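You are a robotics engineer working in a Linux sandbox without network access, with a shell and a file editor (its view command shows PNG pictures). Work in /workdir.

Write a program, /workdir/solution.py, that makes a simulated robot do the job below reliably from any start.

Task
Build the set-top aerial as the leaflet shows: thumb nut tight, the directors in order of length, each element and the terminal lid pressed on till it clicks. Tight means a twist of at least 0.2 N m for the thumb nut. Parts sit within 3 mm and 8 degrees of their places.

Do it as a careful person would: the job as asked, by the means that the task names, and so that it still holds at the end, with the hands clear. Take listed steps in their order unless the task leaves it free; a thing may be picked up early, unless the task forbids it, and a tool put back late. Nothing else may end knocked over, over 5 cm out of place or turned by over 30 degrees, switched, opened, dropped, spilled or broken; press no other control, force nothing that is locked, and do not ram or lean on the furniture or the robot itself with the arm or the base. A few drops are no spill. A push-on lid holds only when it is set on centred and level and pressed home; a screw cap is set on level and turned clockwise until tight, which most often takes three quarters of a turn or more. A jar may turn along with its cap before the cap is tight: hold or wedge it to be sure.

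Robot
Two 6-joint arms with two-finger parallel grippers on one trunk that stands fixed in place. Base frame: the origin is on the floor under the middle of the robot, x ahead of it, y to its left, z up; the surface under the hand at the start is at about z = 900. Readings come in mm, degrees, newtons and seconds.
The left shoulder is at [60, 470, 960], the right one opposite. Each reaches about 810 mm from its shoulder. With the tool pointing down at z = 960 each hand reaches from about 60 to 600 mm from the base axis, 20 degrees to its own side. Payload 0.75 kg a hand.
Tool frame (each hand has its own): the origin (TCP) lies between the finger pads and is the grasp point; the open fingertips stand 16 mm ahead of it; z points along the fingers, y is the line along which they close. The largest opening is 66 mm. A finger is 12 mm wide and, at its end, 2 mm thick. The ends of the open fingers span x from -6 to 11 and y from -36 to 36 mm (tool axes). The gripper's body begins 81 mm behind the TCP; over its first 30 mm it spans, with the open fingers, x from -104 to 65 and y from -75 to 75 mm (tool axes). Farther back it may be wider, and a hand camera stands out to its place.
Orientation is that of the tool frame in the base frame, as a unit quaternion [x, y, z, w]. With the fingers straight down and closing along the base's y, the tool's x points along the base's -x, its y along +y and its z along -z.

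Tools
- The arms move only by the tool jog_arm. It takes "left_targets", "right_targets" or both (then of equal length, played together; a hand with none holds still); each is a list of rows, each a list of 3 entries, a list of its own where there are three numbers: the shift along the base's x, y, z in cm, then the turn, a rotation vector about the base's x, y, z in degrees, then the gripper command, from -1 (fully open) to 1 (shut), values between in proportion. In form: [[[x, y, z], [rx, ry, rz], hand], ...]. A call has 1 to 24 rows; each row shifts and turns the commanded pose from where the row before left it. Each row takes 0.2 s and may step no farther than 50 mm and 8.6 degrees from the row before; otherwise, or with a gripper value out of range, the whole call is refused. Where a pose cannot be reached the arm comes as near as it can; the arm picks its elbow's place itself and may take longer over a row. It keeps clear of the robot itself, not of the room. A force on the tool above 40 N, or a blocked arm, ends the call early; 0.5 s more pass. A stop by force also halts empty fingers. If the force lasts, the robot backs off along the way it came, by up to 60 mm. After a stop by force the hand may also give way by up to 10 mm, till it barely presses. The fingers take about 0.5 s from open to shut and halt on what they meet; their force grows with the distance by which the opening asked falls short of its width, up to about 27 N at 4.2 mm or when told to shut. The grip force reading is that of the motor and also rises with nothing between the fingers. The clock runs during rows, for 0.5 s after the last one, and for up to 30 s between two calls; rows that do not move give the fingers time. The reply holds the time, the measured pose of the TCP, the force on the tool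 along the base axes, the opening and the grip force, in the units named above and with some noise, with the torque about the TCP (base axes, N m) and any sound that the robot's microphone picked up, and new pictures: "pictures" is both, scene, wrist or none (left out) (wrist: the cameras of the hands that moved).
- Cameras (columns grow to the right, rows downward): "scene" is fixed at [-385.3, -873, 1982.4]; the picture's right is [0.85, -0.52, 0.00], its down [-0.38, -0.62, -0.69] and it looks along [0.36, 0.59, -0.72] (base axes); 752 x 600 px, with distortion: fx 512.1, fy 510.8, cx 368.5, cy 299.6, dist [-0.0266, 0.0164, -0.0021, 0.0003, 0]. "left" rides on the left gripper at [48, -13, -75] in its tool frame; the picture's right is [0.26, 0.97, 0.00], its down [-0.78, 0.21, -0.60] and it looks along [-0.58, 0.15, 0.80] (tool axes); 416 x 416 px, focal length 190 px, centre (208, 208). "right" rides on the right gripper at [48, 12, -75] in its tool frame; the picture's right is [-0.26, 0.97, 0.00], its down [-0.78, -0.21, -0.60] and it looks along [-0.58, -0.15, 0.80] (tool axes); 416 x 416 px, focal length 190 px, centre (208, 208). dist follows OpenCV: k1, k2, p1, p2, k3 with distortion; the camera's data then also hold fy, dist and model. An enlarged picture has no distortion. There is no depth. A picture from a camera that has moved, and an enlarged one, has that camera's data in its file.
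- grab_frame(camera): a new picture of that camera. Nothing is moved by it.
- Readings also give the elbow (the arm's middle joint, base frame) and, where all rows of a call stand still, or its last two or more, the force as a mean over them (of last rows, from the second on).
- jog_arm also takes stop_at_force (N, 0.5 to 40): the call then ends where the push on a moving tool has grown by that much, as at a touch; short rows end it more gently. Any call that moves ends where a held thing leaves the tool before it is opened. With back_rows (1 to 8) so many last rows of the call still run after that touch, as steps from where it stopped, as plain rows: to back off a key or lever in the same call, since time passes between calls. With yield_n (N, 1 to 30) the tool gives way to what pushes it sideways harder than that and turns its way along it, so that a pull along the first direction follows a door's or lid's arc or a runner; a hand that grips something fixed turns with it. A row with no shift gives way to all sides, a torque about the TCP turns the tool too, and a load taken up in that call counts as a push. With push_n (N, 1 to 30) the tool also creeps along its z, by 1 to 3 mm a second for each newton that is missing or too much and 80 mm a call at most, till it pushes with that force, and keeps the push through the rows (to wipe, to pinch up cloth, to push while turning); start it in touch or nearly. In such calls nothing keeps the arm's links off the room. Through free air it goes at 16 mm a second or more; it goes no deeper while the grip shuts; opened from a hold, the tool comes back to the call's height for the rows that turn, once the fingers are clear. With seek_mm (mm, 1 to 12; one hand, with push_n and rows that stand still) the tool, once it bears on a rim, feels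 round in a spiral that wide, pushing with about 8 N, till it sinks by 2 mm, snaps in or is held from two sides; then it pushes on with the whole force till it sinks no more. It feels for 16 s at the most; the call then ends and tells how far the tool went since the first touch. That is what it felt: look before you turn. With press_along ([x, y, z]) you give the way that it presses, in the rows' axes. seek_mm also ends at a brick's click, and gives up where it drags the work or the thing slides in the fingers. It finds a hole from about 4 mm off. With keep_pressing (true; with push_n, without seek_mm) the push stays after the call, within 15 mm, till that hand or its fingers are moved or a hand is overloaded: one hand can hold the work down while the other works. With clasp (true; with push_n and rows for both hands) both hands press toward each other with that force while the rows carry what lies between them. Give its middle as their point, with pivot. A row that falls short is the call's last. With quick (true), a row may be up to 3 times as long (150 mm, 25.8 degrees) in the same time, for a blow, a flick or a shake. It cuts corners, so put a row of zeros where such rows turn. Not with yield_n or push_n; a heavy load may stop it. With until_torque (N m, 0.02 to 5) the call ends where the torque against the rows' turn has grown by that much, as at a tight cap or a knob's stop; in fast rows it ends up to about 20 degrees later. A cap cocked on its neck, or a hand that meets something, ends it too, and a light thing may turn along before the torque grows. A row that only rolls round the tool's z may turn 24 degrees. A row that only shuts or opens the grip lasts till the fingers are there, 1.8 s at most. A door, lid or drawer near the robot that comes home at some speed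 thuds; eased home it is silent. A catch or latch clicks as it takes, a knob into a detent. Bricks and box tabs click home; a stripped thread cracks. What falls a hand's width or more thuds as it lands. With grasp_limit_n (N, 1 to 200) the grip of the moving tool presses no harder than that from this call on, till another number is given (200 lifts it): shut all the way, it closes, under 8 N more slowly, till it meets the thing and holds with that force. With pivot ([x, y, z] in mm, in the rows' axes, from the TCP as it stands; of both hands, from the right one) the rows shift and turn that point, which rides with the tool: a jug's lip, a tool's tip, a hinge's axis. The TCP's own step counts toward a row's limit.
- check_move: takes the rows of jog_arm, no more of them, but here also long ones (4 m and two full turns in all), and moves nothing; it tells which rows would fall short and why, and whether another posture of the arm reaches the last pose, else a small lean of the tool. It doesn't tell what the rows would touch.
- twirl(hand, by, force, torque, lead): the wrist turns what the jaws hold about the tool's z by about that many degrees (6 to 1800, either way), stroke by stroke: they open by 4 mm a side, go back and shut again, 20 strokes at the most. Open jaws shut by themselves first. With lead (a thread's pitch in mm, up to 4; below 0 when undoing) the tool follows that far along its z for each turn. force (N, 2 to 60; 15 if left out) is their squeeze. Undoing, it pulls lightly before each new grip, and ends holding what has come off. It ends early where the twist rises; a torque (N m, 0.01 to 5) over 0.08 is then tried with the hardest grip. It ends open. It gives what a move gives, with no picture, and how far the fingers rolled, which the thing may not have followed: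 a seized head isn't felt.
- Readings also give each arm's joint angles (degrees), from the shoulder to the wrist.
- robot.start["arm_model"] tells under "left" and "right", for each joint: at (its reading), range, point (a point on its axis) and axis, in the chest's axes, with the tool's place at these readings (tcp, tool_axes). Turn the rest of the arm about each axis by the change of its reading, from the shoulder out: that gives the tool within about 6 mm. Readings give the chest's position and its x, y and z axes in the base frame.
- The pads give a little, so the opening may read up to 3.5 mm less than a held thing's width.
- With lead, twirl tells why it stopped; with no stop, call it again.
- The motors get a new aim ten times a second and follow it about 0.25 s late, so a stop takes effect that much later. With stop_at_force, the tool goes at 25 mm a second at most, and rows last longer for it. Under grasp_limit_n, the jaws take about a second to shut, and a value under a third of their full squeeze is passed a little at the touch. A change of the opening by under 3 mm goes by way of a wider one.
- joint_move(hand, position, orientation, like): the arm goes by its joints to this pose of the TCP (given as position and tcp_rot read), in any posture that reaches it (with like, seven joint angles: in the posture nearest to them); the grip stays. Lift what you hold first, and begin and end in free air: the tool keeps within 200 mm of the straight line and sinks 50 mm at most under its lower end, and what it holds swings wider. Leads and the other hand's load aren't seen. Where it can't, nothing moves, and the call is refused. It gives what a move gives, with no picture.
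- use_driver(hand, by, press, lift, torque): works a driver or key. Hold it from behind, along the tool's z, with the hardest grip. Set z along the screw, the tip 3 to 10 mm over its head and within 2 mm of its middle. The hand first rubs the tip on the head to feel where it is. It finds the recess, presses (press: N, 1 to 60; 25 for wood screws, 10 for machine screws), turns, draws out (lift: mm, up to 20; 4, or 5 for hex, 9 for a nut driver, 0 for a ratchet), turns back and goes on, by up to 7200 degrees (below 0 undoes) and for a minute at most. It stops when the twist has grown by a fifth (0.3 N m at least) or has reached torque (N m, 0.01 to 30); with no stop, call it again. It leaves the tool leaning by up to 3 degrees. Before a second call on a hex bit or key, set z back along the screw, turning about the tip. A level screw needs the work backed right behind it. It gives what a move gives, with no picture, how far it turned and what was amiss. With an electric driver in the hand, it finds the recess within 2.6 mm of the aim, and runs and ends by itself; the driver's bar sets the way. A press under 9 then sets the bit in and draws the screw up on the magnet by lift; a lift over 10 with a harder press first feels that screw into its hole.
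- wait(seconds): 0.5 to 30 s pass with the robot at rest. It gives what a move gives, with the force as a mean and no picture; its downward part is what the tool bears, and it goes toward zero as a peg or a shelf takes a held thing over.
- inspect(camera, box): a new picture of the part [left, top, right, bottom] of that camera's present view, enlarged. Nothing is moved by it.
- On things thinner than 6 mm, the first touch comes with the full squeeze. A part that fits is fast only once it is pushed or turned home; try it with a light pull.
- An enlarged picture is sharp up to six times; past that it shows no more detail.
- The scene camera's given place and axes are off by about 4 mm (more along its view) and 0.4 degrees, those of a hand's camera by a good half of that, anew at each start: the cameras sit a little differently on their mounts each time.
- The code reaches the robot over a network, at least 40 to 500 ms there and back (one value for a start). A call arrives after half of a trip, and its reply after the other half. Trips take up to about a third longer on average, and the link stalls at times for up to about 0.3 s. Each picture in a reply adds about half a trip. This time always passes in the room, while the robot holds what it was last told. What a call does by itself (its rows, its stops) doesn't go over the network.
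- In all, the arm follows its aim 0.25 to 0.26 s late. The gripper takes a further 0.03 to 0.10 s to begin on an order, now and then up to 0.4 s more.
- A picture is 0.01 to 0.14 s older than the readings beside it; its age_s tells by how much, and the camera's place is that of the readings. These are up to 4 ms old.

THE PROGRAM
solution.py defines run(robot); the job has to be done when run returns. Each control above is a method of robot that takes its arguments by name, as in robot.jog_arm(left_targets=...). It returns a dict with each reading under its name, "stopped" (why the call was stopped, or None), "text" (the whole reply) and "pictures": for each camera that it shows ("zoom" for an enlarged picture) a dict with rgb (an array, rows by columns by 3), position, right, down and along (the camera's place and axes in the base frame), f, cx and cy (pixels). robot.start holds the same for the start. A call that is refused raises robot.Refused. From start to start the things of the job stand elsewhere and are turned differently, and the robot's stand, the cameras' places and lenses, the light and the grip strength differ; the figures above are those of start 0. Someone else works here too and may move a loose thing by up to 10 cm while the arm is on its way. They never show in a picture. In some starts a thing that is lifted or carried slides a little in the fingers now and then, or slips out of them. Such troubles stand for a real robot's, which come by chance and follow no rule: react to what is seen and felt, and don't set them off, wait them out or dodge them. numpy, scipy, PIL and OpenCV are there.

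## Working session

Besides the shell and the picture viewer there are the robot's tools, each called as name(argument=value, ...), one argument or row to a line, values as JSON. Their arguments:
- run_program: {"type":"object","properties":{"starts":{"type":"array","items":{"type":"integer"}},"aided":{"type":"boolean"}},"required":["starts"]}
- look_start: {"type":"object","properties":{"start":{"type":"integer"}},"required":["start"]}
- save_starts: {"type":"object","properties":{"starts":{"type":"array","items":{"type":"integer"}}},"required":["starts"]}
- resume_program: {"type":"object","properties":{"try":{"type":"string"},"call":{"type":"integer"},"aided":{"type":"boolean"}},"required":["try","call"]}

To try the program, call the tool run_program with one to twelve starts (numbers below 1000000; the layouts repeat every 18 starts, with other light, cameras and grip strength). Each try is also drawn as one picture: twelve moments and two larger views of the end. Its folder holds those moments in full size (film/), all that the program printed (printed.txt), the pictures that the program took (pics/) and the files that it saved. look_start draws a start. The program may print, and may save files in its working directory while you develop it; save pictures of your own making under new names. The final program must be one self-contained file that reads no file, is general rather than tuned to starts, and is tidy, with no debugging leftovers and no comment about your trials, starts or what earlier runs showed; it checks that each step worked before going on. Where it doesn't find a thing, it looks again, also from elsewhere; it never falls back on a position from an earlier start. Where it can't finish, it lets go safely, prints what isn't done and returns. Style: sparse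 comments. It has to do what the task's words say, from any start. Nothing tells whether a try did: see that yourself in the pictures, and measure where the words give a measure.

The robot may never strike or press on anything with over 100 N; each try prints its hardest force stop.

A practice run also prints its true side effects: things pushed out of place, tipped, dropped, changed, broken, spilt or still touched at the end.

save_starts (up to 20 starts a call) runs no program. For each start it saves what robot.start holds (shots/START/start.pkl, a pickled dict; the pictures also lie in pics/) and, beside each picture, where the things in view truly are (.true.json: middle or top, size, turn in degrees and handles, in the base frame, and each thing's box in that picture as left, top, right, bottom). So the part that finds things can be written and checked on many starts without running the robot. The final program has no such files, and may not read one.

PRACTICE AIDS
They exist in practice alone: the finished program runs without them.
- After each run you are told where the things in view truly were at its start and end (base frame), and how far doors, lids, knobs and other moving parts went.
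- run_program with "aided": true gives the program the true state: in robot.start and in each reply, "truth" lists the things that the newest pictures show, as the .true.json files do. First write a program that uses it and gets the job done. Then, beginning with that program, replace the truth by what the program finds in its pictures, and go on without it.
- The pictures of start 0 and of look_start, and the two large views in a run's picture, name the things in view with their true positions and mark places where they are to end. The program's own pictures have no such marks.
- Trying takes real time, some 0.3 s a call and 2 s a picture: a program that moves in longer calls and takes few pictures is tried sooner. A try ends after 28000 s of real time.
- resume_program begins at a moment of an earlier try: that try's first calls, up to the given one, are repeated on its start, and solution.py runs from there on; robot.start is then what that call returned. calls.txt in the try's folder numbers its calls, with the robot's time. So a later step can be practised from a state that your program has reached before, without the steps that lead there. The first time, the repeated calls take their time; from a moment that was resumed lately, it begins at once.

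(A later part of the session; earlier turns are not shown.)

```bash
cd /workdir && cat src/a_geom.py src/b_arm.py
```

```text
"""Builds the set-top aerial with two arms.

The arms calibrate themselves from their hand cameras, every part is located by fitting
its shape to pictures, and each fitting is watched and checked before the next one.
Units: mm, degrees, newtons.
"""
import functools
import itertools

import cv2
import numpy as np
from scipy import ndimage
from scipy.optimize import least_squares
from scipy.spatial import ConvexHull, cKDTree
from scipy.spatial.transform import Rotation

TABLE = 900.0
EX, EY, EZ = np.eye(3)
inv = np.linalg.inv


# ---------------------------------------------------------------- geometry

def norm(v):
    return np.linalg.norm(v, axis=-1)


def unit(v):
    v = np.asarray(v, float)
    return v / np.maximum(norm(v), 1e-9)[..., None]


def rot(vector):
    return Rotation.from_rotvec(np.array(vector, float), degrees=True).as_matrix()


def rotvec(R):
    return Rotation.from_matrix(R[..., :3, :3]).as_rotvec(degrees=True)


def pose(p=(0, 0, 0), R=np.eye(3)):
    T = np.zeros(np.broadcast_shapes(np.shape(p)[:-1], R.shape[:-2]) + (4, 4))
    T[..., :3, :3], T[..., :3, 3], T[..., 3, 3] = R, p, 1
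    return T


def spin(axis, angle):
    """Pose(s) turned about coordinate axis 0, 1 or 2."""
    c, s = np.cos(np.radians(angle)), np.sin(np.radians(angle))
    T = np.zeros(np.shape(angle) + (4, 4)) + np.eye(4)
    i, j = (axis + 1) % 3, (axis + 2) % 3
    T[..., i, i], T[..., i, j], T[..., j, i], T[..., j, j] = c, -s, s, c
    return T


def shift(x=0.0, y=0.0, z=0.0):
    return pose((x, y, z))


def apply(T, points):
    points = np.asarray(points, float)
    if points.ndim == 1:
        return T[..., :3, :3] @ points + T[..., :3, 3]
    return points @ np.swapaxes(T[..., :3, :3], -1, -2) + T[..., None, :3, 3]


def nudged(T, step):
    return pose(T[:3, 3] + step[..., :3], rot(step[..., 3:]) @ T[:3, :3])


def offset(A, B):
    """Shift and turn, in the parent's axes, that lead from pose B to pose A."""
    turn = rotvec(A[..., :3, :3] @ np.swapaxes(B[..., :3, :3], -1, -2))
    return np.concatenate([A[..., :3, 3] - B[..., :3, 3], turn], -1)


def angle(a, b):
    return np.degrees(np.arccos(np.clip(np.sum(unit(a) * unit(b), -1), -1, 1)))


def heading(v):
    return np.degrees(np.arctan2(v[..., 1], v[..., 0]))


def swing(a, b):
    """The shortest rotation that takes direction a to direction b."""
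    return rot(unit(np.cross(a, b)) * angle(a, b))


def levelled(T, height):
    return pose((*T[:2, 3], height), swing(T[:3, 2], EZ) @ T[:3, :3])


# ---------------------------------------------------------------- kinematics

UPPER_ARM, FOREARM, HAND_LENGTH = (60.0, 0.0, 300.0), 300.0, 199.8


def forward(q, shoulder, side):
    """Poses of the elbow, the wrist and the tool."""
    q = np.asarray(q, float)
    elbow = pose(shoulder) @ spin(2, -side * q[..., 0]) @ spin(1, q[..., 1]) @ pose(UPPER_ARM)
    wrist = elbow @ spin(1, q[..., 2]) @ shift(z=FOREARM) @ spin(2, -side * q[..., 3])
    tool = wrist @ spin(1, q[..., 4]) @ spin(2, -side * q[..., 5]) @ shift(z=HAND_LENGTH)
    return elbow, wrist, tool


def inverse(T, shoulder, side):
    """Joint angles for tool pose(s); NaN where the arm is too short."""
    w = T[..., :3, 3] - HAND_LENGTH * T[..., :3, 2] - shoulder
    upper = norm(UPPER_ARM)
    kink = np.degrees(np.arctan2(UPPER_ARM[0], UPPER_ARM[2]))
    c = (np.sum(w * w, -1) - upper ** 2 - FOREARM ** 2) / (2 * upper * FOREARM)
    bend = np.arccos(np.where(np.abs(c) <= 1, c, np.nan))
    lean = np.degrees(np.arctan2(norm(w[..., :2]), w[..., 2])
                      - np.arctan2(FOREARM * np.sin(bend), upper + FOREARM * np.cos(bend)))
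    yaw, bend = heading(w), np.degrees(bend)
    M = spin(1, -lean - bend) @ spin(2, -yaw) @ T
    roll = heading(M[..., :2, 2])
    pitch = np.degrees(np.arccos(np.clip(M[..., 2, 2], -1, 1)))
    twist = np.degrees(np.arctan2(M[..., 2, 1], -M[..., 2, 0]))
    return np.stack([-side * yaw, lean - kink, bend + kink, -side * roll, pitch, -side * twist], -1)


JOINT_LOW = np.array([-100, -70, 20, -120, 12, -168])
JOINT_HIGH = np.array([100, 66, 165, 120, 120, 168])
SOFTNESS = np.array([1.33, 0.216, 0.252, 5.7, 1.55, 5.5])  # degrees per N m
FULL_OPENING = 66.0


class Trouble(Exception):
    """A step did not go as it should."""


def fingers_down(yaw=0.0, pitch=0.0, roll=0.0):
    return spin(2, yaw) @ spin(1, 180 + np.asarray(pitch)) @ spin(0, roll)


class Arm:
    """One arm. Poses are true ones: the readings corrected by the calibration."""

    def __init__(self, rig, name):
        self.rig, self.name, self.side = rig, name, 1 if name == "left" else -1
        start = rig.state
        model = start["arm_model"][name]
        chest = np.round(start["chest position"])
        self.given_shoulder = chest + model["point"][1]
        tool = pose(chest + model["tcp"], Rotation.from_matrix(np.transpose(model["tool_axes"])).as_matrix())
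        self.given_mount = inv(tool) @ camera_pose(start["pictures"][name])
        self.errors = np.zeros(15)      # joint offsets, the camera's shift and turn, the shoulder's shift
        self.slack = np.zeros(6)        # where each joint lies in its friction band, -1 to 1
        self.command = self.lead(self.q, self.slack)
        self.opening = FULL_OPENING
        self.held = None
        self.table_tone = np.zeros(3, np.float32)

    @property
    def shoulder(self):
        return self.given_shoulder + self.errors[12:]

    def fk(self, q):
        return forward(q, self.shoulder, self.side)[2]

    def ik(self, T):
        return inverse(T, self.shoulder, self.side)

    def reading(self, key):
        return np.array(self.rig.state[f"{self.name}_{key}"], float)

    @property
    def motors(self):
        read = pose(self.reading("position"), Rotation.from_quat(self.reading("tcp_rot")).as_matrix())
        return inverse(read, self.given_shoulder, self.side)

    @property
    def q(self):
        return self.motors + self.errors[:6]

    @property
    def tool(self):
        return self.fk(self.q)

    @property
    def mount(self):
        return pose(self.errors[6:9], rot(self.errors[9:12])) @ self.given_mount

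    @property
    def width(self):
        return float(self.reading("width"))

    def margin(self, T):
        """Degrees left to the nearest joint limit; negative out of reach."""
        q = self.ik(T) - self.errors[:6]
        return np.nan_to_num(np.minimum(q - JOINT_LOW, JOINT_HIGH - q).min(-1), nan=-99)

    def lead(self, q, slack):
        """The command that holds the joints at these angles against their sag and friction."""
        reach = norm(forward(q, self.shoulder, self.side)[1][:2, 3] - self.shoulder[:2]) / 1000
        sag, band = (0, 0.3 - 2.8 * reach, -0.52, 0, 0, 0), (0.15, 0.08 + 1.5 * reach, 0.38, 0.12, 0.17, 0.1)
        return self.fk(q - self.errors[:6] + sag + np.multiply(band, slack))

    def give(self, force, point=None):
        """How far the joints yield when the tool exerts a force at a point."""
        local = np.zeros(3) if point is None else apply(inv(self.tool), point)
        levers = np.degrees(apply(self.fk(self.q + 0.01 * np.eye(6)), local) - apply(self.tool, local)) / 10
        return SOFTNESS * (levers @ force)

    def rows_to(self, command):
        step, self.command = offset(command, self.command), command
        n = int(max(norm(step[:3]) / 49, norm(step[3:]) / 8.5)) + 1
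        return [[list(step[:3] / 10 / n), list(step[3:] / n), 1 - 2 * self.opening / FULL_OPENING]] * n

    def rows(self, path):
        rows = []
        for before, q in zip([self.q, *path], path):
            self.slack = np.clip(self.slack + (q - before) / 0.04, -1, 1)
            rows += self.rows_to(self.lead(q, self.slack))
        return rows

    def push(self, force, point=None, steps=3):
        """Bear on what the tool touches with about this force; with none, go slack."""
        q, give, rows = self.q, self.give(np.array(force, float), point), []
        self.slack = np.clip(give / 0.3, -1, 1)
        for share in np.arange(1, steps + 1) / steps:
            rows += self.rows_to(self.lead(q + share * give, self.slack))
        return self.rig.play({self: rows}, free=False)

    def line(self, goal, step=40.0, turn=7.0, start=None):
        start = self.tool if start is None else start
        way = offset(goal, start)
        n = int(max(norm(way[:3]) / step, norm(way[3:]) / turn)) + 1
        return self.ik(nudged(start, way * np.arange(1, n + 1)[:, None] / n))

    def arc(self, goal, step=42.0, turn=7.5, start=None):
        """A joint path on which the wrist unwinds the long way round where it has to."""
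        q0, q1 = self.q if start is None else self.ik(start), self.ik(goal)
        probe = self.fk(np.linspace(q0, q1, 13))
        way = offset(probe[1:], probe[:-1])
        n = int(max(norm(way[:, :3]).sum() / step, norm(way[:, 3:]).sum() / turn)) + 1
        return np.linspace(q0, q1, n + 1)[1:]

    def follow(self, path, **options):
        return self.rig.play({self: self.rows(path)}, **options)


def camera_pose(picture):
    axes = np.stack([picture["right"], picture["down"], picture["along"]], 1)
    return pose(picture["position"], Rotation.from_matrix(axes).as_matrix())


class Rig:
    """The link to the robot, with its latest readings."""

    def __init__(self, robot):
        self.robot, self.state = robot, dict(robot.start)
        self.arms = [Arm(self, "left"), Arm(self, "right")]
        self.sounds = []

    def other(self, arm):
        return self.arms[1 - self.arms.index(arm)]

    def call(self, control, **arguments):
        reply = getattr(self.robot, control)(**arguments)
        self.state.update(reply)
        return reply

    def play(self, rows, free=True, **options):
        count = max(len(r) for r in rows.values())
        rows = {arm: r + [[[0, 0, 0], [0, 0, 0], r[-1][2]]] * (count - len(r)) for arm, r in rows.items()}
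        for i in range(0, count, 24):
            reply = self.call("jog_arm", **{f"{a.name}_targets": r[i:i + 24] for a, r in rows.items()}, **options)
            if reply["stopped"]:
                break
        for arm in rows:
            if free or reply["stopped"]:
                arm.command = arm.lead(arm.q, arm.slack)
        return reply
```

```bash
cd /workdir && cat src/f_fit.py src/g_calib.py src/h_find.py
```

```text
# ---------------------------------------------------------------- fitting shapes to pictures

class Body:
    """A shape at a pose: in the room, or in the tool frame of the arm that holds it."""

    def __init__(self, name, shape, where=None, holder=None):
        self.name, self.shape, self.local, self.holder = name, shape, where, holder

    @property
    def pose(self):
        return self.holder.tool @ self.local if self.holder else self.local

    @property
    def middle(self):
        return apply(self.pose, (self.shape.low + self.shape.high) / 2)

    def carrier(self, view):
        return view.tools[self.holder] if self.holder else np.eye(4)

    def pose_in(self, view):
        return self.carrier(view) @ self.local

    def at(self, where):
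        return Body(self.name, self.shape, where, self.holder)


@functools.cache
def hand_shape(opening):
    solids = [*both_fingers(FINGER, opening), block(56, 150, (-110, -81)), block(60, 60, (-230, -81)),
              block((-104, 0), 50, (-150, -90)), block((25, 65), 44, (-105, -72))]
    return Shape([("black", corners, 0) for corners in solids], step=25)


def sharpest(views, point, count):
    showing = [v for v in views if v.depth(point) > 40 and v.sees(v.project(point), 8)]
    return sorted(showing, key=lambda v: norm(point - v.eye) / v.f)[:count]


def in_sight(view, points, bodies):
    """Indices of the points that lie in the picture with no body and no hand before them."""
    index = np.nonzero(view.sees(view.project(points)) & (view.depth(points) > 25))[0]
    other = view.arm.rig.other(view.arm)
    for body in [*bodies, Body("hand", hand_shape(round(view.widths[other])), np.eye(4), other)]:
        back, shape = inv(body.pose_in(view)), body.shape
        local, eye = apply(back, points[index]), apply(back, view.eye)
        cuts = (np.stack([shape.low, shape.high])[:, None] - local) / (eye - local + 1e-9)
        hidden = np.maximum(cuts.min(0).max(1), 0) < np.minimum(cuts.max(0).min(1), 1)
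        if hidden.any():
            hidden[hidden] = shape.hides(local[hidden], eye)
            index = index[~hidden]
    return index


class Trace:
    """A body's edges in one view, each with the contrast peaks found across it."""

    STEPS = np.arange(-12, 13)

    def __init__(self, body, view, bodies, reach, most=260):
        self.body, self.view, where = body, view, body.pose_in(view)
        points, along, weight = body.shape.outline(apply(inv(where), view.eye))
        points += np.outer(0.4 * body.shape.edges[4] * (weight == ROD), where[2, :3])  # rods mirror the table below
        index = np.nonzero((weight > 0) & view.sees(view.project(apply(where, points))))[0]
        index = index[::len(index) // most + 1]
        self.index = index = index[in_sight(view, apply(where, points[index]), bodies)]
        self.points, self.weight = points[index], weight[index]
        world = apply(where, self.points)
        self.uv, self.scale = view.project(world), view.depth(world) / view.f
        if not len(index):
            return
        tangent = unit(view.project(world + along[index] @ where[:3, :3].T) - self.uv)
        self.normal = tangent[:, ::-1] * (-1, 1)
        pixel = np.median(self.scale)
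        stride = max(reach / pixel / 10, 0.5)
        across = self.uv[:, None] + self.normal[:, None] * self.STEPS[:, None] * stride
        rod, paint = self.weight == ROD, body.shape.edges[5][index, None]
        flank = np.where(rod, 1.45 * body.shape.edges[4][index], 1.0) / self.scale
        flank = (np.hypot(flank, 1.2)[:, None] * self.normal)[:, None]
        before, after = view.tone(across[:, 1:-1] - flank, stride), view.tone(across[:, 1:-1] + flank, stride)
        strip = sum(view.tone(across + k * tangent[:, None] * max(stride, 1), stride) for k in (-0.6, 0.6)) / 2
        response = contrast(strip[:, 2:], strip[:, :-2]) / min(stride, 1)
        inside, outside = likeness(before, paint), likeness(after, paint)
        fitting = np.where(self.weight[:, None] == CONTOUR, 0.25 + 0.75 * inside - 0.2 * outside * (1 + inside),
                           0.3 + 0.7 * np.maximum(inside, outside))
        if rod.any():
            before, core, after = (view.tone(across[rod, 1:-1] + k * flank[rod], 1 / pixel) for k in (-1, 0, 1))
            response[rod] = np.maximum(contrast(core, (before + after) / 2) - 0.4 * contrast(before, after), 0)
            fitting[rod] = 0.15 + 0.85 * likeness(core, paint[rod])
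        left, middle, right = response[:, :-2], response[:, 1:-1], response[:, 2:]
        peak = (middle > left) & (middle >= right)
        self.places = (self.STEPS[2:-2] + peak * 0.5 * (left - right) / (left + right - 2 * middle - 1e-9)) * stride
        self.strength = peak * middle ** 2.2 / (middle ** 2 + 0.045 ** 2) * fitting[:, 1:-1]

    def errors(self, slide, tolerance):
        """Distances in mm to the likeliest peaks, their weights, and how they change with pose and slide."""
        view, carrier, where = self.view, self.body.carrier(self.view), self.body.pose_in(self.view)
        world = apply(where, self.points)
        uv = view.project(world)
        moved = np.sum((uv - self.uv + slide / self.scale[:, None]) * self.normal, 1)
        gaps = (self.places - moved[:, None]) * self.scale[:, None]
        width = np.hypot(tolerance, 0.6 * self.scale)
        merit = self.strength / (1 + (gaps / width[:, None]) ** 2) ** 2
        best = np.arange(len(gaps)), merit.argmax(1)
        inward = -np.sum(self.normal * (uv - view.centre), 1) / view.f
        pull = np.c_[self.normal, inward] @ view.pose[:3, :3].T
        change = np.c_[pull @ carrier[:3, :3], np.radians(np.cross(world - where[:3, 3], pull)) @ carrier[:3, :3]]
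        self.support = np.minimum(merit[best] / 0.6, 1)
        return gaps[best], self.weight * self.support / (2 * width) ** 2, np.c_[change, self.normal]


def fit(bodies, views, others=(), reaches=(6, 3, 1.5), leeway=(10, 10, 10, 10, 10, 10)):
    """Move the bodies onto the edges in the views. Each view may slide a little as a whole."""
    first, count = [b.local for b in bodies], 6 * len(bodies)
    slides = np.zeros((len(views), 2))
    stiffness = np.r_[np.resize(np.array(leeway, float), count), np.full(slides.size, 0.5)] ** -2
    for reach in reaches:
        traces = {(i, j): Trace(body, view, [*bodies, *others], reach)
                  for i, body in enumerate(bodies) for j, view in enumerate(views)}
        traces = {key: trace for key, trace in traces.items() if len(trace.points) > 5}
        for share in (0.6, 0.45, 0.3, 0.2):
            drift = np.r_[np.concatenate([offset(b.local, f) for b, f in zip(bodies, first)]), slides.ravel()]
            H, g = np.diag(stiffness), -stiffness * drift
            for (i, j), trace in traces.items():
                gap, weight, change = trace.errors(slides[j], reach * share)
                k = np.r_[6 * i:6 * i + 6, count + 2 * j:count + 2 * j + 2]
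                H[np.ix_(k, k)] += change.T @ (change * weight[:, None])
                g[k] += change.T @ (gap * weight)
            step = np.linalg.solve(H, g)
            slides += step[count:].reshape(-1, 2)
            for i, body in enumerate(bodies):
                body.local = nudged(body.local, step[6 * i:6 * i + 6])
    doubt = np.sqrt(np.diag(inv(H)))
    for i, body in enumerate(bodies):
        own = [trace for key, trace in traces.items() if key[0] == i]
        body.support = sum(t.support @ t.weight for t in own) / (sum(t.weight.sum() for t in own) + 5)
        body.doubt = doubt[6 * i:6 * i + 6]
    return traces, slides


# ---------------------------------------------------------------- calibration

def match_views(views):
    """Rays to the same detail in two views: (view, view, ray, ray) in the cameras' axes."""
    sift, matcher, details = cv2.SIFT_create(contrastThreshold=0.012), cv2.BFMatcher(), []
    for view in views:
        spots, looks = sift.detectAndCompute(cv2.cvtColor(view.rgb, cv2.COLOR_RGB2GRAY), view.clear.astype(np.uint8))
        details.append((view.local_rays(np.array([s.pt for s in spots]).reshape(-1, 2) + 0.25), looks))
    found = []
    for i, j in itertools.combinations(range(len(views)), 2):
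        if min(len(details[i][0]), len(details[j][0])) < 20:
            continue
        pairs = np.array([(a.queryIdx, a.trainIdx) for a, b in matcher.knnMatch(details[i][1], details[j][1], k=2)
                          if a.distance < 0.72 * b.distance], int).reshape(-1, 2)
        found.append((np.full(len(pairs), i), np.full(len(pairs), j),
                      details[i][0][pairs[:, 0]], details[j][0][pairs[:, 1]]))
    return [np.concatenate(column) for column in zip(*found)]


def intersect(views, first, second, ray1, ray2):
    """Where pairs of rays meet, by what angle (in pixels) they miss, and the sine of their parallax."""
    poses = np.array([v.pose for v in views])
    a, b = np.einsum("nij,nj->ni", poses[first, :3, :3], ray1), np.einsum("nij,nj->ni", poses[second, :3, :3], ray2)
    base, normal = poses[second, :3, 3] - poses[first, :3, 3], np.cross(a, b)
    miss = np.sum(base * normal, 1) / np.sqrt(norm(np.cross(base, a)) ** 2 + norm(np.cross(base, b)) ** 2 + 1)
    s, t = (np.sum(np.cross(base, r) * normal, 1) / np.maximum(norm(normal) ** 2, 1e-9) for r in (b, a))
    points = poses[first, :3, 3] + (a * s[:, None] + base + b * t[:, None]) / 2
    return points, miss * views[0].f, norm(normal) * (np.minimum(s, t) > 60)


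def balance(arm, views):
    spots = np.array(list(itertools.product(range(300, 620, 8), range(-600, 500, 8), [TABLE])))
    tones = np.concatenate([v.tone(v.project(spots))[v.sees(v.project(spots)) & (norm(spots - v.eye) < 500)]
                            for v in views if v.arm is arm]) + arm.table_tone
    arm.table_tone = np.median(tones[tones[:, 0] > np.percentile(tones[:, 0], 15)], 0)


class Calibration:
    """Finds both arms' errors from the fingers, from details seen in several views, and from the parts."""

    SPREAD = np.tile([0.5, 0.3, 0.3, 3, 3, 3, 0.2, 0.2, 0.3, 0.2, 0.2, 0.2, 6, 3, 2], 2)

    def __init__(self, arms, views):
        self.arms, self.views = arms, views
        for arm in arms:
            self.locate_camera(arm, [v for v in views if v.arm is arm])
        self.expected = self.errors
        self.matches = match_views(views)
        for tolerance in (12, 8, 5, 3, 2, 1.2, 0.8, 0.5, 0.35, 0.25, 0.25):
            close = np.abs(self.misses(self.errors)) < 5 * max(tolerance, 1)
            self.matches = [column[close] for column in self.matches]
            self.adopt(self.errors + np.linalg.solve(*self.equations(tolerance)), views)
        for arm in arms:
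            balance(arm, views)

    @property
    def errors(self):
        return np.concatenate([arm.errors for arm in self.arms])

    def adopt(self, errors, views):
        for arm, own in zip(self.arms, errors.reshape(2, -1)):
            arm.errors = own.copy()
        for view in views:
            view.update()

    def locate_camera(self, arm, views):
        balance(arm, views)
        shape = Shape([("black", corners, 0) for corners in both_fingers(PAD, FULL_OPENING)], step=1.5)
        shape.edges = [column[shape.edges[0][:, 2] > PAD[:, 2].min()] for column in shape.edges]
        for view in views:
            view.clear[:] = True
        tries = [Body("pads", shape, pose(start), arm) for start in [*block(5, 5, 5), *ring(5, 4, 0)]]
        for pads in tries:
            fit([pads], views[::2], reaches=(5, 2.5, 1), leeway=(4, 4, 4, 0.02, 0.02, 0.02))
        arm.errors[6:9] = -max(tries, key=lambda pads: pads.support).local[:3, 3]
        for view in views:
            view.update()
            view.mask_fingers(1.5)

    def misses(self, errors):
        self.adopt(errors, self.views)
        return intersect(self.views, *self.matches)[1]

    def equations(self, tolerance):
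        errors = self.errors
        change = np.stack([self.misses(errors + d) for d in 0.01 * np.eye(len(errors))], 1)
        miss = self.misses(errors)
        change = (change - miss[:, None]) / 0.01
        weight = 1 / (1 + (miss / tolerance) ** 2) ** 2 / (2 * tolerance) ** 2
        return (change.T @ (change * weight[:, None]) + np.diag(self.SPREAD ** -2),
                -change.T @ (weight * miss) - (errors - self.expected) / self.SPREAD ** 2)

    def refine(self, bodies, views, grounded):
        """Adjust errors and bodies together. The grounded body lies flat on the table."""
        n = len(self.SPREAD)
        for reach in (5, 3, 2):
            traces = [(i, Trace(body, view, bodies, reach, 100)) for i, body in enumerate(bodies)
                      for view in sharpest(views, body.middle, 9)]
            errors, poses = self.errors, np.array([v.pose for v in views])
            motion = []
            for d in 0.01 * np.eye(n):
                self.adopt(errors + d, views)
                motion.append(offset(np.array([v.pose for v in views]), poses) / 0.01)
            self.adopt(errors, views)
            motion = dict(zip(views, np.stack(motion, -1)))
            for share in (0.5, 0.35, 0.25):
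                H, g = np.eye(n + 6 * len(bodies)) * 0.05, np.zeros(n + 6 * len(bodies))
                H[:n, :n], g[:n] = self.equations(0.25)
                k = n + 6 * bodies.index(grounded) + np.arange(2, 5)
                H[k, k] += 25
                g[k] += 25 * offset(levelled(grounded.local, TABLE), grounded.local)[2:5]
                for i, trace in traces:
                    if len(trace.points) > 10:
                        gap, weight, change = trace.errors(np.zeros(2), reach * share)
                        weight /= max(1, weight.sum() * 0.15 ** 2)
                        lever = np.radians(np.cross(bodies[i].local[:3, 3] - trace.view.eye, change[:, :3]))
                        change = np.c_[-np.c_[change[:, :3], change[:, 3:6] + lever] @ motion[trace.view], change[:, :6]]
                        k = np.r_[:n, n + 6 * i:n + 6 * i + 6]
                        H[np.ix_(k, k)] += change.T @ (change * weight[:, None])
                        g[k] += change.T @ (gap * weight)
                step = np.linalg.solve(H, g)
                self.adopt(self.errors + step[:n], views)
                for body, move in zip(bodies, step[n:].reshape(-1, 6)):
                    body.local = nudged(body.local, move)

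    def landmarks(self):
        points, miss, parallax = intersect(self.views, *self.matches)
        return points[(np.abs(miss) < 0.4) & (parallax > 0.15)]


# ---------------------------------------------------------------- finding parts

WORK_LOW, WORK_HIGH = np.array([190, -830, TABLE + 3]), np.array([740, 830, TABLE + 112])
MARKS = {  # the patch of paint that gives a part away: paint, place, size
    "foot": ("slate", (0, 0, 8), 100), "director board": ("wood", (0, 0, 6), 170),
    "fittings board": ("wood", (0, 0, 6), 170), "boom": ("red", (-228, 0, 8), 10),
    "reflector": ("black", (0, 0, 30), 18), "dipole": ("white", (0, 0, 13), 30),
    **{paint: (paint, (0, 0, 6), 18) for paint in DIRECTORS},
    "nut": ("brass", (0, 0, 10), 20), "mast": ("black", (0, 0, 95), 24), "lid": ("grey", (0, 0, 5), 30)}
FIXTURES = ("foot", "director board", "fittings board")


def resting_ups(name):
    """The directions of a part that can point up when it lies about."""
    if name in FIXTURES:
        return [EZ]
    return {"boom": [EZ, EY, -EY], "mast": [EZ, EX + 0.17 * EZ, EY + 0.06 * EZ], "nut": [EZ, -EZ, EX, EX + EZ],
            "lid": [EZ, -EZ, EX, EY], "reflector": [EZ, EX, EX + EZ]}.get(name, [EZ, -EZ, EX, EX + EZ])


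def standing(up):
    return spin(0, 180) if up[2] < -0.99 else pose(R=swing(up, EZ))


class Votes:
    """For each place in a box of the room: how well the views agree that it has a given paint."""

    def __init__(self, views, paints, low, high, step):
        self.paints, self.low, self.step = np.array(paints, np.float32), low, step
        self.grid = np.stack(np.meshgrid(*map(np.arange, low, high, [step] * 3), indexing="ij"), -1)
        places = self.grid.reshape(-1, 3)
        total, count = np.zeros((len(places), len(paints)), np.float32), np.full(len(places), 0.15)
        for view in views:
            rough = self.grid[:, :, 0].reshape(-1, 3)
            uv, slack = view.project(rough), view.f * (high[2] - low[2]) / 200
            near = np.all((uv > -slack) & (uv < view.size + slack), -1) & (norm(rough - view.eye) < 620)
            index = np.nonzero(np.repeat(near, self.grid.shape[2]))[0]
            uv = view.project(places[index])
            seen = view.sees(uv)
            index, (u, v) = index[seen], uv[seen].astype(int).T
            weight = np.minimum(view.f / norm(places[index] - view.eye), 1).astype(np.float32) ** 2
            total[index] += weight[:, None] * view.likeness(self.paints)[v, u]
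            count[index] += weight
        self.shares = (total / count[:, None]).reshape(self.grid.shape[:3] + (-1,))

    def channel(self, paints):
        return norm(np.asarray(paints)[..., None, :] - self.paints).argmin(-1)

    def read(self, points, channel):
        cell = np.clip((points - self.low) / self.step + 0.5, 0, np.array(self.grid.shape[:3]) - 1).astype(int)
        return self.shares[cell[..., 0], cell[..., 1], cell[..., 2], channel]

    def patches(self, paint, size):
        """Middles of patches of about this size, the clearest first."""
        share, blur = self.shares[..., self.channel(PAINTS[paint])] ** 2, size / 4 / self.step
        share = share[:, :, :2] if size > 60 else share
        share = (ndimage.gaussian_filter(share, (blur, blur, 0.5), mode="constant")
                 - 0.8 * ndimage.gaussian_filter(share, (3 * blur, 3 * blur, 0.5), mode="constant"))
        peaks = (share == ndimage.maximum_filter(share, 5)) & (share > 0.004)
        return self.grid[:, :, :share.shape[2]][peaks][np.argsort(-share[peaks])]


def guesses(body, mark, views, chance):
    """Poses that explain the paints round a mark, the best one for each way the part may lie."""
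    shape, (_, anchor, size) = body.shape, MARKS[body.name]
    radius = norm(shape.corners - anchor).max() + size / 4 + 8
    step = np.clip(radius / 40, 2, 5)
    low = np.r_[mark[:2] - radius, TABLE + 1]
    high = np.r_[mark[:2] + radius, mark[2] + min(radius, 10 + shape.high[2] - anchor[2]) + 12]
    votes = Votes(views, np.unique(shape.paints, axis=0), low, high, step)
    channel = votes.channel(shape.paints)
    odds = 1 / np.sqrt(np.bincount(channel)[channel]) * np.where(size > 60, 1.03 - np.abs(shape.normals[:, 2]), 1)
    pick = chance.choice(len(channel), 160, p=odds / odds.sum())
    skin, normals, channel = shape.skin[pick] - anchor, shape.normals[pick], channel[pick]
    gyration = np.sqrt(np.mean(norm(skin) ** 2) - np.mean(skin ** 2, 0))
    free = np.array([0, 0, 1]) if body.name in FIXTURES else np.ones(3)

    def merit(T):
        inner = apply(T, skin - normals * (1.8 + size / 50))
        outer = apply(T, skin + normals * (3.5 + size / 50))
        sunk = np.maximum(TABLE - inner[..., 2].min(-1), 0)
        return np.mean(votes.read(inner, channel) - 0.7 * votes.read(outer, channel), -1) - 0.02 * sunk

    found = []
    for up in resting_ups(body.name):
        start = np.r_[mark[:2], TABLE + anchor[2]] if body.name in FIXTURES else mark
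        T = pose(start) @ spin(2, np.arange(0, 360, 1.5)) @ standing(up)
        for spread in (9, 7, 5, 4, 3, 2, 1.5, 1):
            T = np.repeat(T[np.argsort(-merit(T))[:2 + int(spread * 2)]], 16, 0)
            noise = chance.normal(size=(len(T), 6)) * spread * (np.arange(len(T)) % 16 > 0)[:, None]
            T = T @ pose(noise[:, :3] * (0.3 + size / 150) * (1, 1, free[0]),
                         rot(np.degrees(noise[:, 3:] / np.maximum(gyration, 25)) * free))
        score = merit(T)
        found.append((score.max(), T[score.argmax()] @ shift(*-np.array(anchor))))
    return found


def identify(body, marks, views, others, chance, enough=0.95):
    """The best fit of the body at any of the marks, or None."""
    best = None
    for mark in marks:
        showing = sharpest(views, mark, 7)
        if body.shape.high.max() > 110:
            showing += [v for v in views if v.f < 250 and v not in showing and norm(v.eye - mark) < 700]
        options = guesses(body, mark, showing, chance) if len(showing) > 1 else []
        for merit, where in options:
            if merit < max(0.1, 0.6 * max(m for m, _ in options), 0.6 * best.merit if best else 0):
                continue
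            for turn in (0, 180) if body.name == "fittings board" else (0,):
                guess = Body(body.name, body.shape, where @ spin(2, turn))
                fit([guess], sharpest(views, guess.middle, 8 if body.shape.high.max() > 110 else 4), others)
                lowest = apply(guess.local, body.shape.corners)[:, 2].min() - TABLE
                guess.merit = merit
                guess.score = (guess.support + 0.7 * merit + 0.02 * (guess.local[2, 2] > 0.9)
                               - 0.03 * max(-2 - lowest, lowest - 26, 0))
                if best is None or guess.score > best.score:
                    best = guess
        if best and best.score > enough:
            break
    return best
```

```bash
cd /workdir && cat dev/off.py dev/rec.py dev/x.py dev/t_find.py dev/build.py dev/lg dev/mont.py dev/gt.py dev/t_cal.py; cat solution.py
```

```text
import sys,glob,pickle,time; sys.path.insert(0,'/workdir/dev')
import build; build.build()
from core import *
import core
from mont import mont
np.set_printoptions(precision=2,suppress=True,linewidth=200)
class Fake:
    def __init__(s,start): s.start=start
def rig_of(run):
    import os
    f=run+'/start.pkl'
    if not os.path.exists(f): f='/workdir/shots/%s/start.pkl'%run.split('start')[-1]
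    return Rig(Fake(pickle.load(open(f,'rb'))))
def views_of(run,rig,tag=None,lo=0,hi=99999):
    out=[]
    for x in sorted(glob.glob(run+'/rec/*.pkl')):
        n=int(x.split('/')[-1][:4])
        if not lo<=n<=hi: continue
        d=pickle.load(open(x,'rb'))
        if d['cam']=='scene' or (tag and d['tag']!=tag): continue
        d['rgb']=cv2.imread(x[:-3]+'png')[...,::-1].copy()
        keep=rig.state; rig.state=d['state']; v=View(rig.arms[d['cam']=='right'],d); rig.state=keep; v.n=n; v.state=d['state']; out.append(v)
    return out
def load8(s,base='008'):
    run=f'/workdir/runs/008_start{s}'; rig=rig_of(run); E,P=pickle.load(open(run+'/cal.pkl','rb'))
    for a,e in zip(rig.arms,E): a.errors=e
    rig.points=P
    V=views_of(run,rig)
    for a in rig.arms: balance(a,[v for v in V if v.f<200])
    return rig,(V if base=='008' else views_of(run.replace('008',base),rig))
def draw(v,bodies,others=(),k=2,crop=None,gamma=1):
    im=cv2.resize((255*(v.rgb/255)**gamma).astype(np.uint8),None,fx=k,fy=k,interpolation=cv2.INTER_CUBIC); U=[]
    for b in bodies:
        t=Trace(b,v,[*bodies,*others],1.5,most=9999)
        if len(t.points)<1: continue
        t.errors(np.zeros(2),.5); U.append(t.uv)
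        for u,s in zip(t.uv,t.support): cv2.circle(im,tuple(np.round((u*k-.5)*4).astype(int)),5,(int(255*(1-s)),int(255*s),0 if s>.5 else 255),-1,cv2.LINE_AA,2)
    if crop and U:
        U=np.concatenate(U)*k; c=(U.min(0)+U.max(0))/2; h=min((U.max(0)-U.min(0)).max()/2+15,208*k); c=np.clip(c,h,416*k-h)
        im=cv2.resize(im[int(c[1]-h):int(c[1]+h),int(c[0]-h):int(c[0]+h)],(crop,crop),interpolation=cv2.INTER_AREA)
    elif crop: im=cv2.resize(im,(crop,crop))
    return im
NM={'lid':'cap','aerial foot':'foot','thumb nut':'nut','terminal lid':'lid'}
def truth_pose(t,shape): return shift(*t['centre'][:2],np.mean(t['foot_top_z']))@spin(2,t['yaw'])@shift(*-(shape.low+shape.high)/2)
SH=part_shapes(); LEN={v:k for k,v in DIRECTORS.items()}
def tname(t): return LEN[int(max(t['size']))] if t['name']=='director' else NM.get(t['name'],t['name'])
def truth_hyps(t):
    sh=SH[tname(t)]; c=(sh.low+sh.high)/2; C=shift(*t['centre'][:2],np.mean(t['foot_top_z']))
    out=[]
    for az in (np.arange(0,360,15) if t['tilt']%180>1 else [0,90]):
        R=spin(2,az)@spin(0,t['tilt'])@spin(2,-az)
        for y in ([t['yaw']-heading(R[:3,0])] if abs(R[2,0])<.95 else np.arange(0,360,6)): out.append(C@spin(2,y)@R@pose(-c))
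    return out
def aligned(s,base='008'):
    """views + truth poses moved into the calibrated frame"""
    rig,V=load8(s,base); gt=pickle.load(open(f'/workdir/runs/008_start{s}/gt.pkl','rb')); T={tname(t):t for t in rig.state['truth']}
    N=[n for n in gt if n not in('boom','foot','reflector','dipole')]
    P=np.array([Body(n,SH[n],gt[n][0]).middle for n in N]); Q=np.array([(*T[n]['centre'][:2],np.mean(T[n]['foot_top_z'])) for n in N])
    x=least_squares(lambda x:(apply(shift(*x[:3])@spin(2,x[3]),Q)-P).ravel(),np.zeros(4),loss='soft_l1',f_scale=.3).x; G=shift(*x[:3])@spin(2,x[3])
    for v in V: v.pose=inv(G)@v.pose; v.eye=v.pose[:3,3]
    return rig,V,T
def rectify(v,T,xs,ys,z,axes=(0,1,2)):
    G=np.zeros((len(ys),len(xs),3)); G[...,axes[0]]=xs; G[...,axes[1]]=ys[:,None]; G[...,axes[2]]=z; G=apply(T,G.reshape(-1,3)).reshape(G.shape)
    uv=v.project(G); return sample(v.rgb,uv),v.sees(uv)&(v.depth(G)>0)
import os,time,pickle,cv2,numpy as np
class Rec:
    def __init__(s,robot,n=0,last=None):
        s.r=robot; s.n=n; s.last=dict(last or {}); s.last.update(robot.start); s.log=open('log.txt','w'); os.makedirs('rec',exist_ok=True); s.t0=time.time()
        s.start=robot.start; s.Refused=robot.Refused; s.tag=''; s.calls=open('calls.pkl','wb')
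    def P(s,*a): print(*a,file=s.log,flush=True)
    def __getattr__(s,name):
        def f(**k):
            t=time.time()
            try: r=getattr(s.r,name)(**k)
            except s.Refused as e:
                s.P('REFUSED',name,e); raise
            s.n+=1
            s.last.update({a:b for a,b in r.items() if a!='pictures' and 'times;' not in a})
            for cam,p in (r.get('pictures') or {}).items():
                d={a:b for a,b in p.items() if a!='rgb'}; d['cam']=k.get('camera',cam); d['state']={a:b for a,b in s.last.items() if a not in('pictures','text','arm_model')}; d['tag']=s.tag
                cv2.imwrite(f'rec/{s.n:04d}_{d["cam"]}.png',p['rgb'][...,::-1]); pickle.dump(d,open(f'rec/{s.n:04d}_{d["cam"]}.pkl','wb')); p['call']=s.n
            pickle.dump((s.n,name,k,{a:b for a,b in r.items() if a!='pictures'}),s.calls); s.calls.flush()
            extra=[l for l in r['text'].split('\n') if not l.startswith(('left_','right_','chest','time','left joints','right joints','stop','taken')) and 'times;' not in l]
            hs=[h for h in('left','right') if h+'_targets' in k or k.get('hand')==h]
            info=' '.join(f"{h[0].upper()} {r[h+'_position']} F{r[h+'_contact_force']} w{r[h+'_width']}/{r[h+'_gripper_force']}" for h in hs if h+'_position' in r).replace(', ',' ')
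            opt={a:(np.round(b,2).tolist() if not isinstance(b,(str,bool)) else b) for a,b in k.items() if not a.endswith('targets') and a not in('box','camera','hand','pictures')}
            s.P(f'#{s.n}',name[:4],k.get('camera',''),info,opt or '',(r.get('stopped') or '')[:90],extra or '')
            return r
        return f
import sys,pickle,os; sys.path.insert(0,'/workdir/dev')
from core import *
from rec import *
np.set_printoptions(precision=2,suppress=True,linewidth=200)
SH=part_shapes()
SHAKE=(2.2,-2,1.8,-1.6,1.4,-1.2,1,-.7,.4,0)
class X:
    def __init__(s,robot,start,resume=None):
        run=f'/workdir/runs/008_start{start}'; st=pickle.load(open(run+'/start.pkl','rb'))
        s.rb=rb=Rec(robot,last=st); now=robot.start; rb.start=st; s.rig=rig=Rig(rb); rig.state.update(now); s.P=rb.P
        pickle.dump(st,open('start.pkl','wb'))
        E,_=pickle.load(open(run+'/cal.pkl','rb'))
        tones=pickle.load(open(run+'/tones.pkl','rb'))
        for a,e,t in zip(rig.arms,E,tones): a.errors=e; a.table_tone=t; a.command=a.lead(a.q,a.slack)
        s.B={n:Body(n,SH[n],g[0]) for n,g in pickle.load(open(run+'/gt.pkl','rb')).items()}
        s.L,s.R=rig.arms
        if resume:
            d=pickle.load(open('/workdir/runs/%s/ck_%s.pkl'%resume,'rb')); rb.n=d['n']
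            for a,z in zip(rig.arms,d['arms']): a.slack,a.opening=z[:2]; a.command=z[2] if len(z)>2 else a.lead(a.q,a.slack)
            for n,(T,h) in d['B'].items(): s.B[n].local=T; s.B[n].holder=None if h is None else rig.arms[h]
    def ck(s,name):
        s.rig.call('wait',seconds=.5)
        pickle.dump(dict(n=s.rb.n,arms=[(a.slack,a.opening,a.command) for a in s.rig.arms],B={n:(b.local,None if b.holder is None else s.rig.arms.index(b.holder)) for n,b in s.B.items()}),open(f'ck_{name}.pkl','wb')); s.P('CK',name,s.rb.n)
    def go(s,a,T,arc=True,fine=False,**o):
        assert a.margin(T)>-3,(a.ik(T))
        p=a.arc(T) if arc else a.line(T,step=o.pop('step',25))
        r=a.follow(list(p)+[p[-1]],**o)
        for i in range(4 if fine else 0):
            e=offset(a.tool,T)
            if norm(e[:3]*(1,1,.4))<.8: break
            s.P('    e',e); a.follow(a.line(T))
        s.P('   err',offset(a.tool,T)); return r
    def jog(s,a,d,n=1,still=0,turn=(0,0,0),**o):
        g=1-2*a.opening/66
        a.command=nudged(a.command,np.r_[d,turn])
        r=s.rig.play(free=False,rows={a:[[list(np.array(d)/10/n),list(np.array(turn)/n),g]]*n+[[[0,0,0],[0,0,0],g]]*still},**o)
        if still: s.P('   mean',r.get(a.name+'_mean force'),'M',r[a.name+'_moment'])
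        return r
    def grip(s,a,w,**o): a.opening=w; return s.jog(a,(0,0,0),2,**o)
    def zoom(s,a,p,r):
        C=a.tool@a.mount; X=apply(inv(C),p); uv=208+189.8*X[:2]/X[2]; hw=np.clip(189.8*r/X[2],30,200); u=np.clip(uv,hw,416-hw)
        return View(a,s.rig.call('inspect',camera=a.name,box=[u[0]-hw,u[1]-hw,u[0]+hw,u[1]+hw])['pictures']['zoom'])
    def full(s,a): return View(a,s.rig.call('grab_frame',camera=a.name)['pictures'][a.name])
    def truth(s,*names):
        r=s.rig.call('grab_frame',camera='scene')
        for t in r['truth']:
            if any(n in t['name'] for n in names): s.P('   T',t['name'],max(t['size']),t['centre'],t['yaw'],t['tilt'],t['foot_top_z'])
    def fit(s,names,V,**k):
        B=[s.B[n] for n in names]; T0=[b.local for b in B]; fit(B,V,[b for b in s.B.values() if b not in B],**k)
        for b,T in zip(B,T0): s.P('   fit',b.name,offset(b.local,T),round(b.support,2),b.doubt)
    def take(s,a,n): b=s.B[n]; b.local=inv(a.tool)@b.local; b.holder=a
    def drop(s,n): b=s.B[n]; b.local=b.pose; b.holder=None
    def watch(s,a,p,az,el,dist,pitch=0):
        """camera looks at p from azimuth/elevation; p appears at row ~100"""
        best=None
        for da in(0,10,-10,20,-20,30,-30):
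          for row in (70,110,160,220):
            d=spin(2,az+da)[:3,:3]@np.array([np.cos(np.radians(el)),0,np.sin(np.radians(el))])
            z=-d; x=unit(np.cross(z,EZ)); C=pose(p+d*dist,np.stack([x,np.cross(z,x),z],1))@spin(0,np.degrees(np.arctan((row-208)/190)))
            T=C@inv(a.mount)
            if a.margin(T)>3: return T
    def pick(s,a,n,G,w=40,up=60):
        s.go(a,shift(z=110)@G); a.opening=w; s.go(a,shift(z=35)@G,arc=False,fine=True); s.go(a,G,arc=False,fine=True); s.grip(a,0); s.take(a,n); s.go(a,shift(z=up)@G,arc=False)
    def release(s,a,n,w=40,up=60):
        a.push((0,0,0),steps=2); s.drop(n); s.grip(a,w); s.go(a,shift(z=up)@a.tool,arc=False)
from off import *
def cmp(b,t,G=np.eye(4)):
    c=apply(G,np.array([*t['centre'][:2],np.mean(t['foot_top_z'])])); e=norm(b.middle-c); til=abs(angle(b.local[:3,2],EZ)-t['tilt'])
    yaw=abs((heading(b.local[:3,0])-t['yaw']+90)%180-90) if t['tilt']<60 and b.name!='nut' else 0
    if b.name in('boom','fittings board'): yaw=abs((heading(b.local[:3,0])-t['yaw']+180)%360-180)
    return e,til,yaw
if __name__=='__main__':
  for s in map(int,sys.argv[1:]):
    rig,V,T=aligned(s); V=[v for v in V if v.f<200]; t0=time.time(); chance=np.random.default_rng(0)
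    votes=Votes(V,[PAINTS[p] for p in {m[0] for m in MARKS.values()}],WORK_LOW,WORK_HIGH,6); out=[f'{s} votes {time.time()-t0:.1f}s']; B=[]
    for n,(paint,anchor,size) in MARKS.items():
        marks=votes.patches(paint,size)[:60]
        for o in B:
            if 'board' not in o.name or 'board' in n: marks=marks[o.shape.distance(apply(inv(o.local),marks))>3]
        b=identify(Body(n,SH[n]),marks[:6],V,B,chance)
        if b is None: out.append(f'**{n} none'); continue
        B.append(b)
        if n in T:
            e=cmp(b,T[n]); bad=e[0]>4 or max(e[1:])>10
            out.append(f'{"**" if bad else ""}{n[:4]} {b.support:.2f}/{b.merit:.2f}'.replace('0.','.')+(f' {np.round(e)} rank {np.argmin(norm(marks-T[n]["centre"]))}' if bad else ''))
    print(*out,f'{time.time()-t0:.0f}s',flush=True)
import glob,sys
def build():
    s=''.join(open(f).read() for f in sorted(glob.glob('/workdir/src/[a-z]_*.py')))
    open('/workdir/dev/core.py','w').write(s); return s
if __name__=='__main__': build()
#!/bin/sh
grep -v -E '^#[0-9]+ (grab|insp|wait)' $(ls -d /workdir/runs/* | tail -1)/log.txt | sed 's/jog_ //; s/  */ /g'
import sys
from PIL import Image, ImageDraw
def mont(files,out,cols=3,w=None,labels=None):
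    ims=[Image.open(f).convert('RGB') if isinstance(f,str) else Image.fromarray(f) for f in files]
    if w: ims=[i.resize((w,int(i.height*w/i.width)),Image.LANCZOS) for i in ims]
    W=max(i.width for i in ims);H=max(i.height for i in ims)
    rows=(len(ims)+cols-1)//cols
    M=Image.new('RGB',(W*cols,H*rows))
    d=ImageDraw.Draw(M)
    for k,i in enumerate(ims):
        M.paste(i,((k%cols)*W,(k//cols)*H))
        l=labels[k] if labels else (files[k].split('/')[-1] if isinstance(files[k],str) else str(k))
        d.text(((k%cols)*W+2,(k//cols)*H+2),str(l),fill=(255,255,0),stroke_width=1,stroke_fill=(0,0,0))
    M.save(out)
if __name__=='__main__':
    mont(sys.argv[4:],sys.argv[1],int(sys.argv[2]),int(sys.argv[3]) or None)
from off import *
for s in map(int,sys.argv[1:]):
    rig,V=load8(s); out={}
    for t in rig.state['truth']:
        n=tname(t)
        if n not in SH: continue
        H=[Body(n,SH[n],T) for T in truth_hyps(t)]; c=np.array(t['centre'])
        W=sorted([v for v in V if v.sees(v.project(c),20) and v.depth(c)>0],key=lambda v:v.depth(c)/v.f)[:5]
        if not W: print('unseen',s,n); continue
        for h in H: h.T0=h.local; fit([h],W[:3],reaches=(5,2))
        b=max(H,key=lambda h:h.support); T0=b.T0; rng=np.random.default_rng(0)
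        H=[b]+[b.at(nudged(T0,rng.normal(size=6)*(2,2,2,0,0,10*(n=='nut')))) for _ in range(6)]
        for h in H: fit([h],W)
        b=max(H,key=lambda h:h.support); m=(b.shape.low+b.shape.high)/2
        out[n]=(b.local,b.support,apply(b.local,m)-apply(T0,m),offset(b.local,T0)[3:],T0)
    pickle.dump(out,open(f'/workdir/runs/008_start{s}/gt.pkl','wb'))
    print(s,' '.join(f'{n[:3]}{np.round(o[2]).astype(int)}'.replace('  ',' ').replace('[ ','[') for n,o in out.items()),flush=True)
from off import *
def rigid(P,Q):
    p,q=P.mean(0),Q.mean(0); a=np.sum(np.cross(P-p,Q-q)[:,2])/np.sum((P-p)[:,:2]**2); R=rot([0,0,np.degrees(a)]); d=(P-p)@R.T+q*(1,1,0)+p*(0,0,1)-Q
    return f'shift {p-q} turn {np.degrees(a):.2f} rms {np.sqrt((d**2).mean(0))} max {abs(d).max():.1f}'
for s in sys.argv[1:]:
    run=f'runs/008_start{s}'; rig=rig_of(run); V=views_of(run,rig,'cal'); t0=time.time()
    cal=Calibration(rig.arms,V); t1=time.time(); V=V+views_of(run,rig,'close'); B=[]; Q=[]
    for t in rig.state['truth']:
        n=tname(t)
        if n not in SH: continue
        H=[Body(n,SH[n],T) for T in truth_hyps(t)]; c=np.array(t['centre']); W=sharpest(V,c,5)
        for h in H: h.T0=h.local; fit([h],W[:3],reaches=(9,4))
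        b=max(H,key=lambda h:h.support); T0=b.T0; rng=np.random.default_rng(0)
        H=[b]+[b.at(nudged(T0,rng.normal(size=6)*(4,3,2,0,0,10*(n=='nut')))) for _ in range(8)]
        for h in H: fit([h],W)
        B.append(max(H,key=lambda h:h.support)); Q.append(b.at(T0).middle)
    Q=np.array(Q); print(s,'%.1fs'%(t1-t0),rigid(np.array([b.middle for b in B]),Q),np.mean([b.support for b in B]).round(2)); t0=time.time()
    cal.refine(B,V,B[0]); t1=time.time()
    for b in B: fit([b],sharpest(V,b.middle,5))
    print('  %.1fs'%(t1-t0),rigid(np.array([b.middle for b in B]),Q),np.mean([b.support for b in B]).round(2),flush=True)
    pickle.dump(([a.errors for a in rig.arms],cal.landmarks()),open(run+'/cal.pkl','wb')); pickle.dump({b.name:(b.local,b.support) for b in B},open(run+'/gt.pkl','wb'))
import sys; sys.path.insert(0,'/workdir/dev')
from x import *
def run(robot):
    x=X(robot,0,('019_start0','blue')); R,L,B=x.R,x.L,x.B
    B['blue'].local=shift(413,-472,915)
    def put(n,host,seat,turns=(0,180)):
        def goal(h): return max([B[host].local@seat@shift(z=h)@spin(2,t)@inv(B[n].local) for t in turns],key=lambda T:-abs(np.nan_to_num(R.ik(shift(-40,-40,-20)@T)[5])))
        x.go(R,shift(-40,-60,0)@goal(50)); V=[x.full(R),x.zoom(L,apply(B[host].local,seat[:3,3]),90)]; x.fit([host],V); x.go(R,goal(22),arc=False); V+=[x.full(R),x.zoom(L,B[n].middle,50)]; x.fit([host,n],V)
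        x.go(R,goal(14),arc=False,fine=True)
        x.ck('above'+n)
        for h in(8,3): R.follow(R.line(goal(h),step=4),free=False); x.P(offset(R.tool,goal(0)))
        for f in (2,4,6,8,10,13,16,20,25):
            r=R.push((0,0,-f)); x.P(f,offset(R.tool,goal(0))); x.truth('foot','boom',n)
            if r.get('heard') or offset(R.tool,goal(0))[2]<-12: break
        x.zoom(L,B[n].middle,40)
        R.push((0,0,0)); R.follow(R.line(goal(0),step=4),free=False)
        x.release(R,n,55,20); x.truth(n,'boom'); x.zoom(L,B[n].middle,40); x.go(R,shift(-40,-60,40)@R.tool,arc=False)
    x.go(L,shift(0,80,50)@L.tool)
    x.go(R,shift(470,-520,1100)@fingers_down(0)); x.fit(['dipole'],[x.full(R)])
    G=B['dipole'].local@shift(z=23)@fingers_down(90)@shift(-3); x.pick(R,'dipole',G,w=55,up=160); x.fit(['dipole'],[x.full(R),x.zoom(R,B['dipole'].middle,40)])
    put('dipole','boom',shift(-148,0,15))
    x.ck('dipole')
    x.go(R,shift(400,-560,1100)@fingers_down(90))
    G=pose(B['lid'].local[:3,3])@spin(2,-7)@shift(z=2)@fingers_down(90,-15)@shift(-3,0,-14); x.P(G)
    R.opening=55; x.go(R,G@shift(z=-60)); x.go(R,G,arc=False,fine=True); x.grip(R,0); x.take(R,'lid'); x.go(R,G@shift(z=-190),arc=False); x.fit(['lid'],[x.full(R),x.zoom(R,B['lid'].middle,40)])
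    x.ck('lidheld')
```

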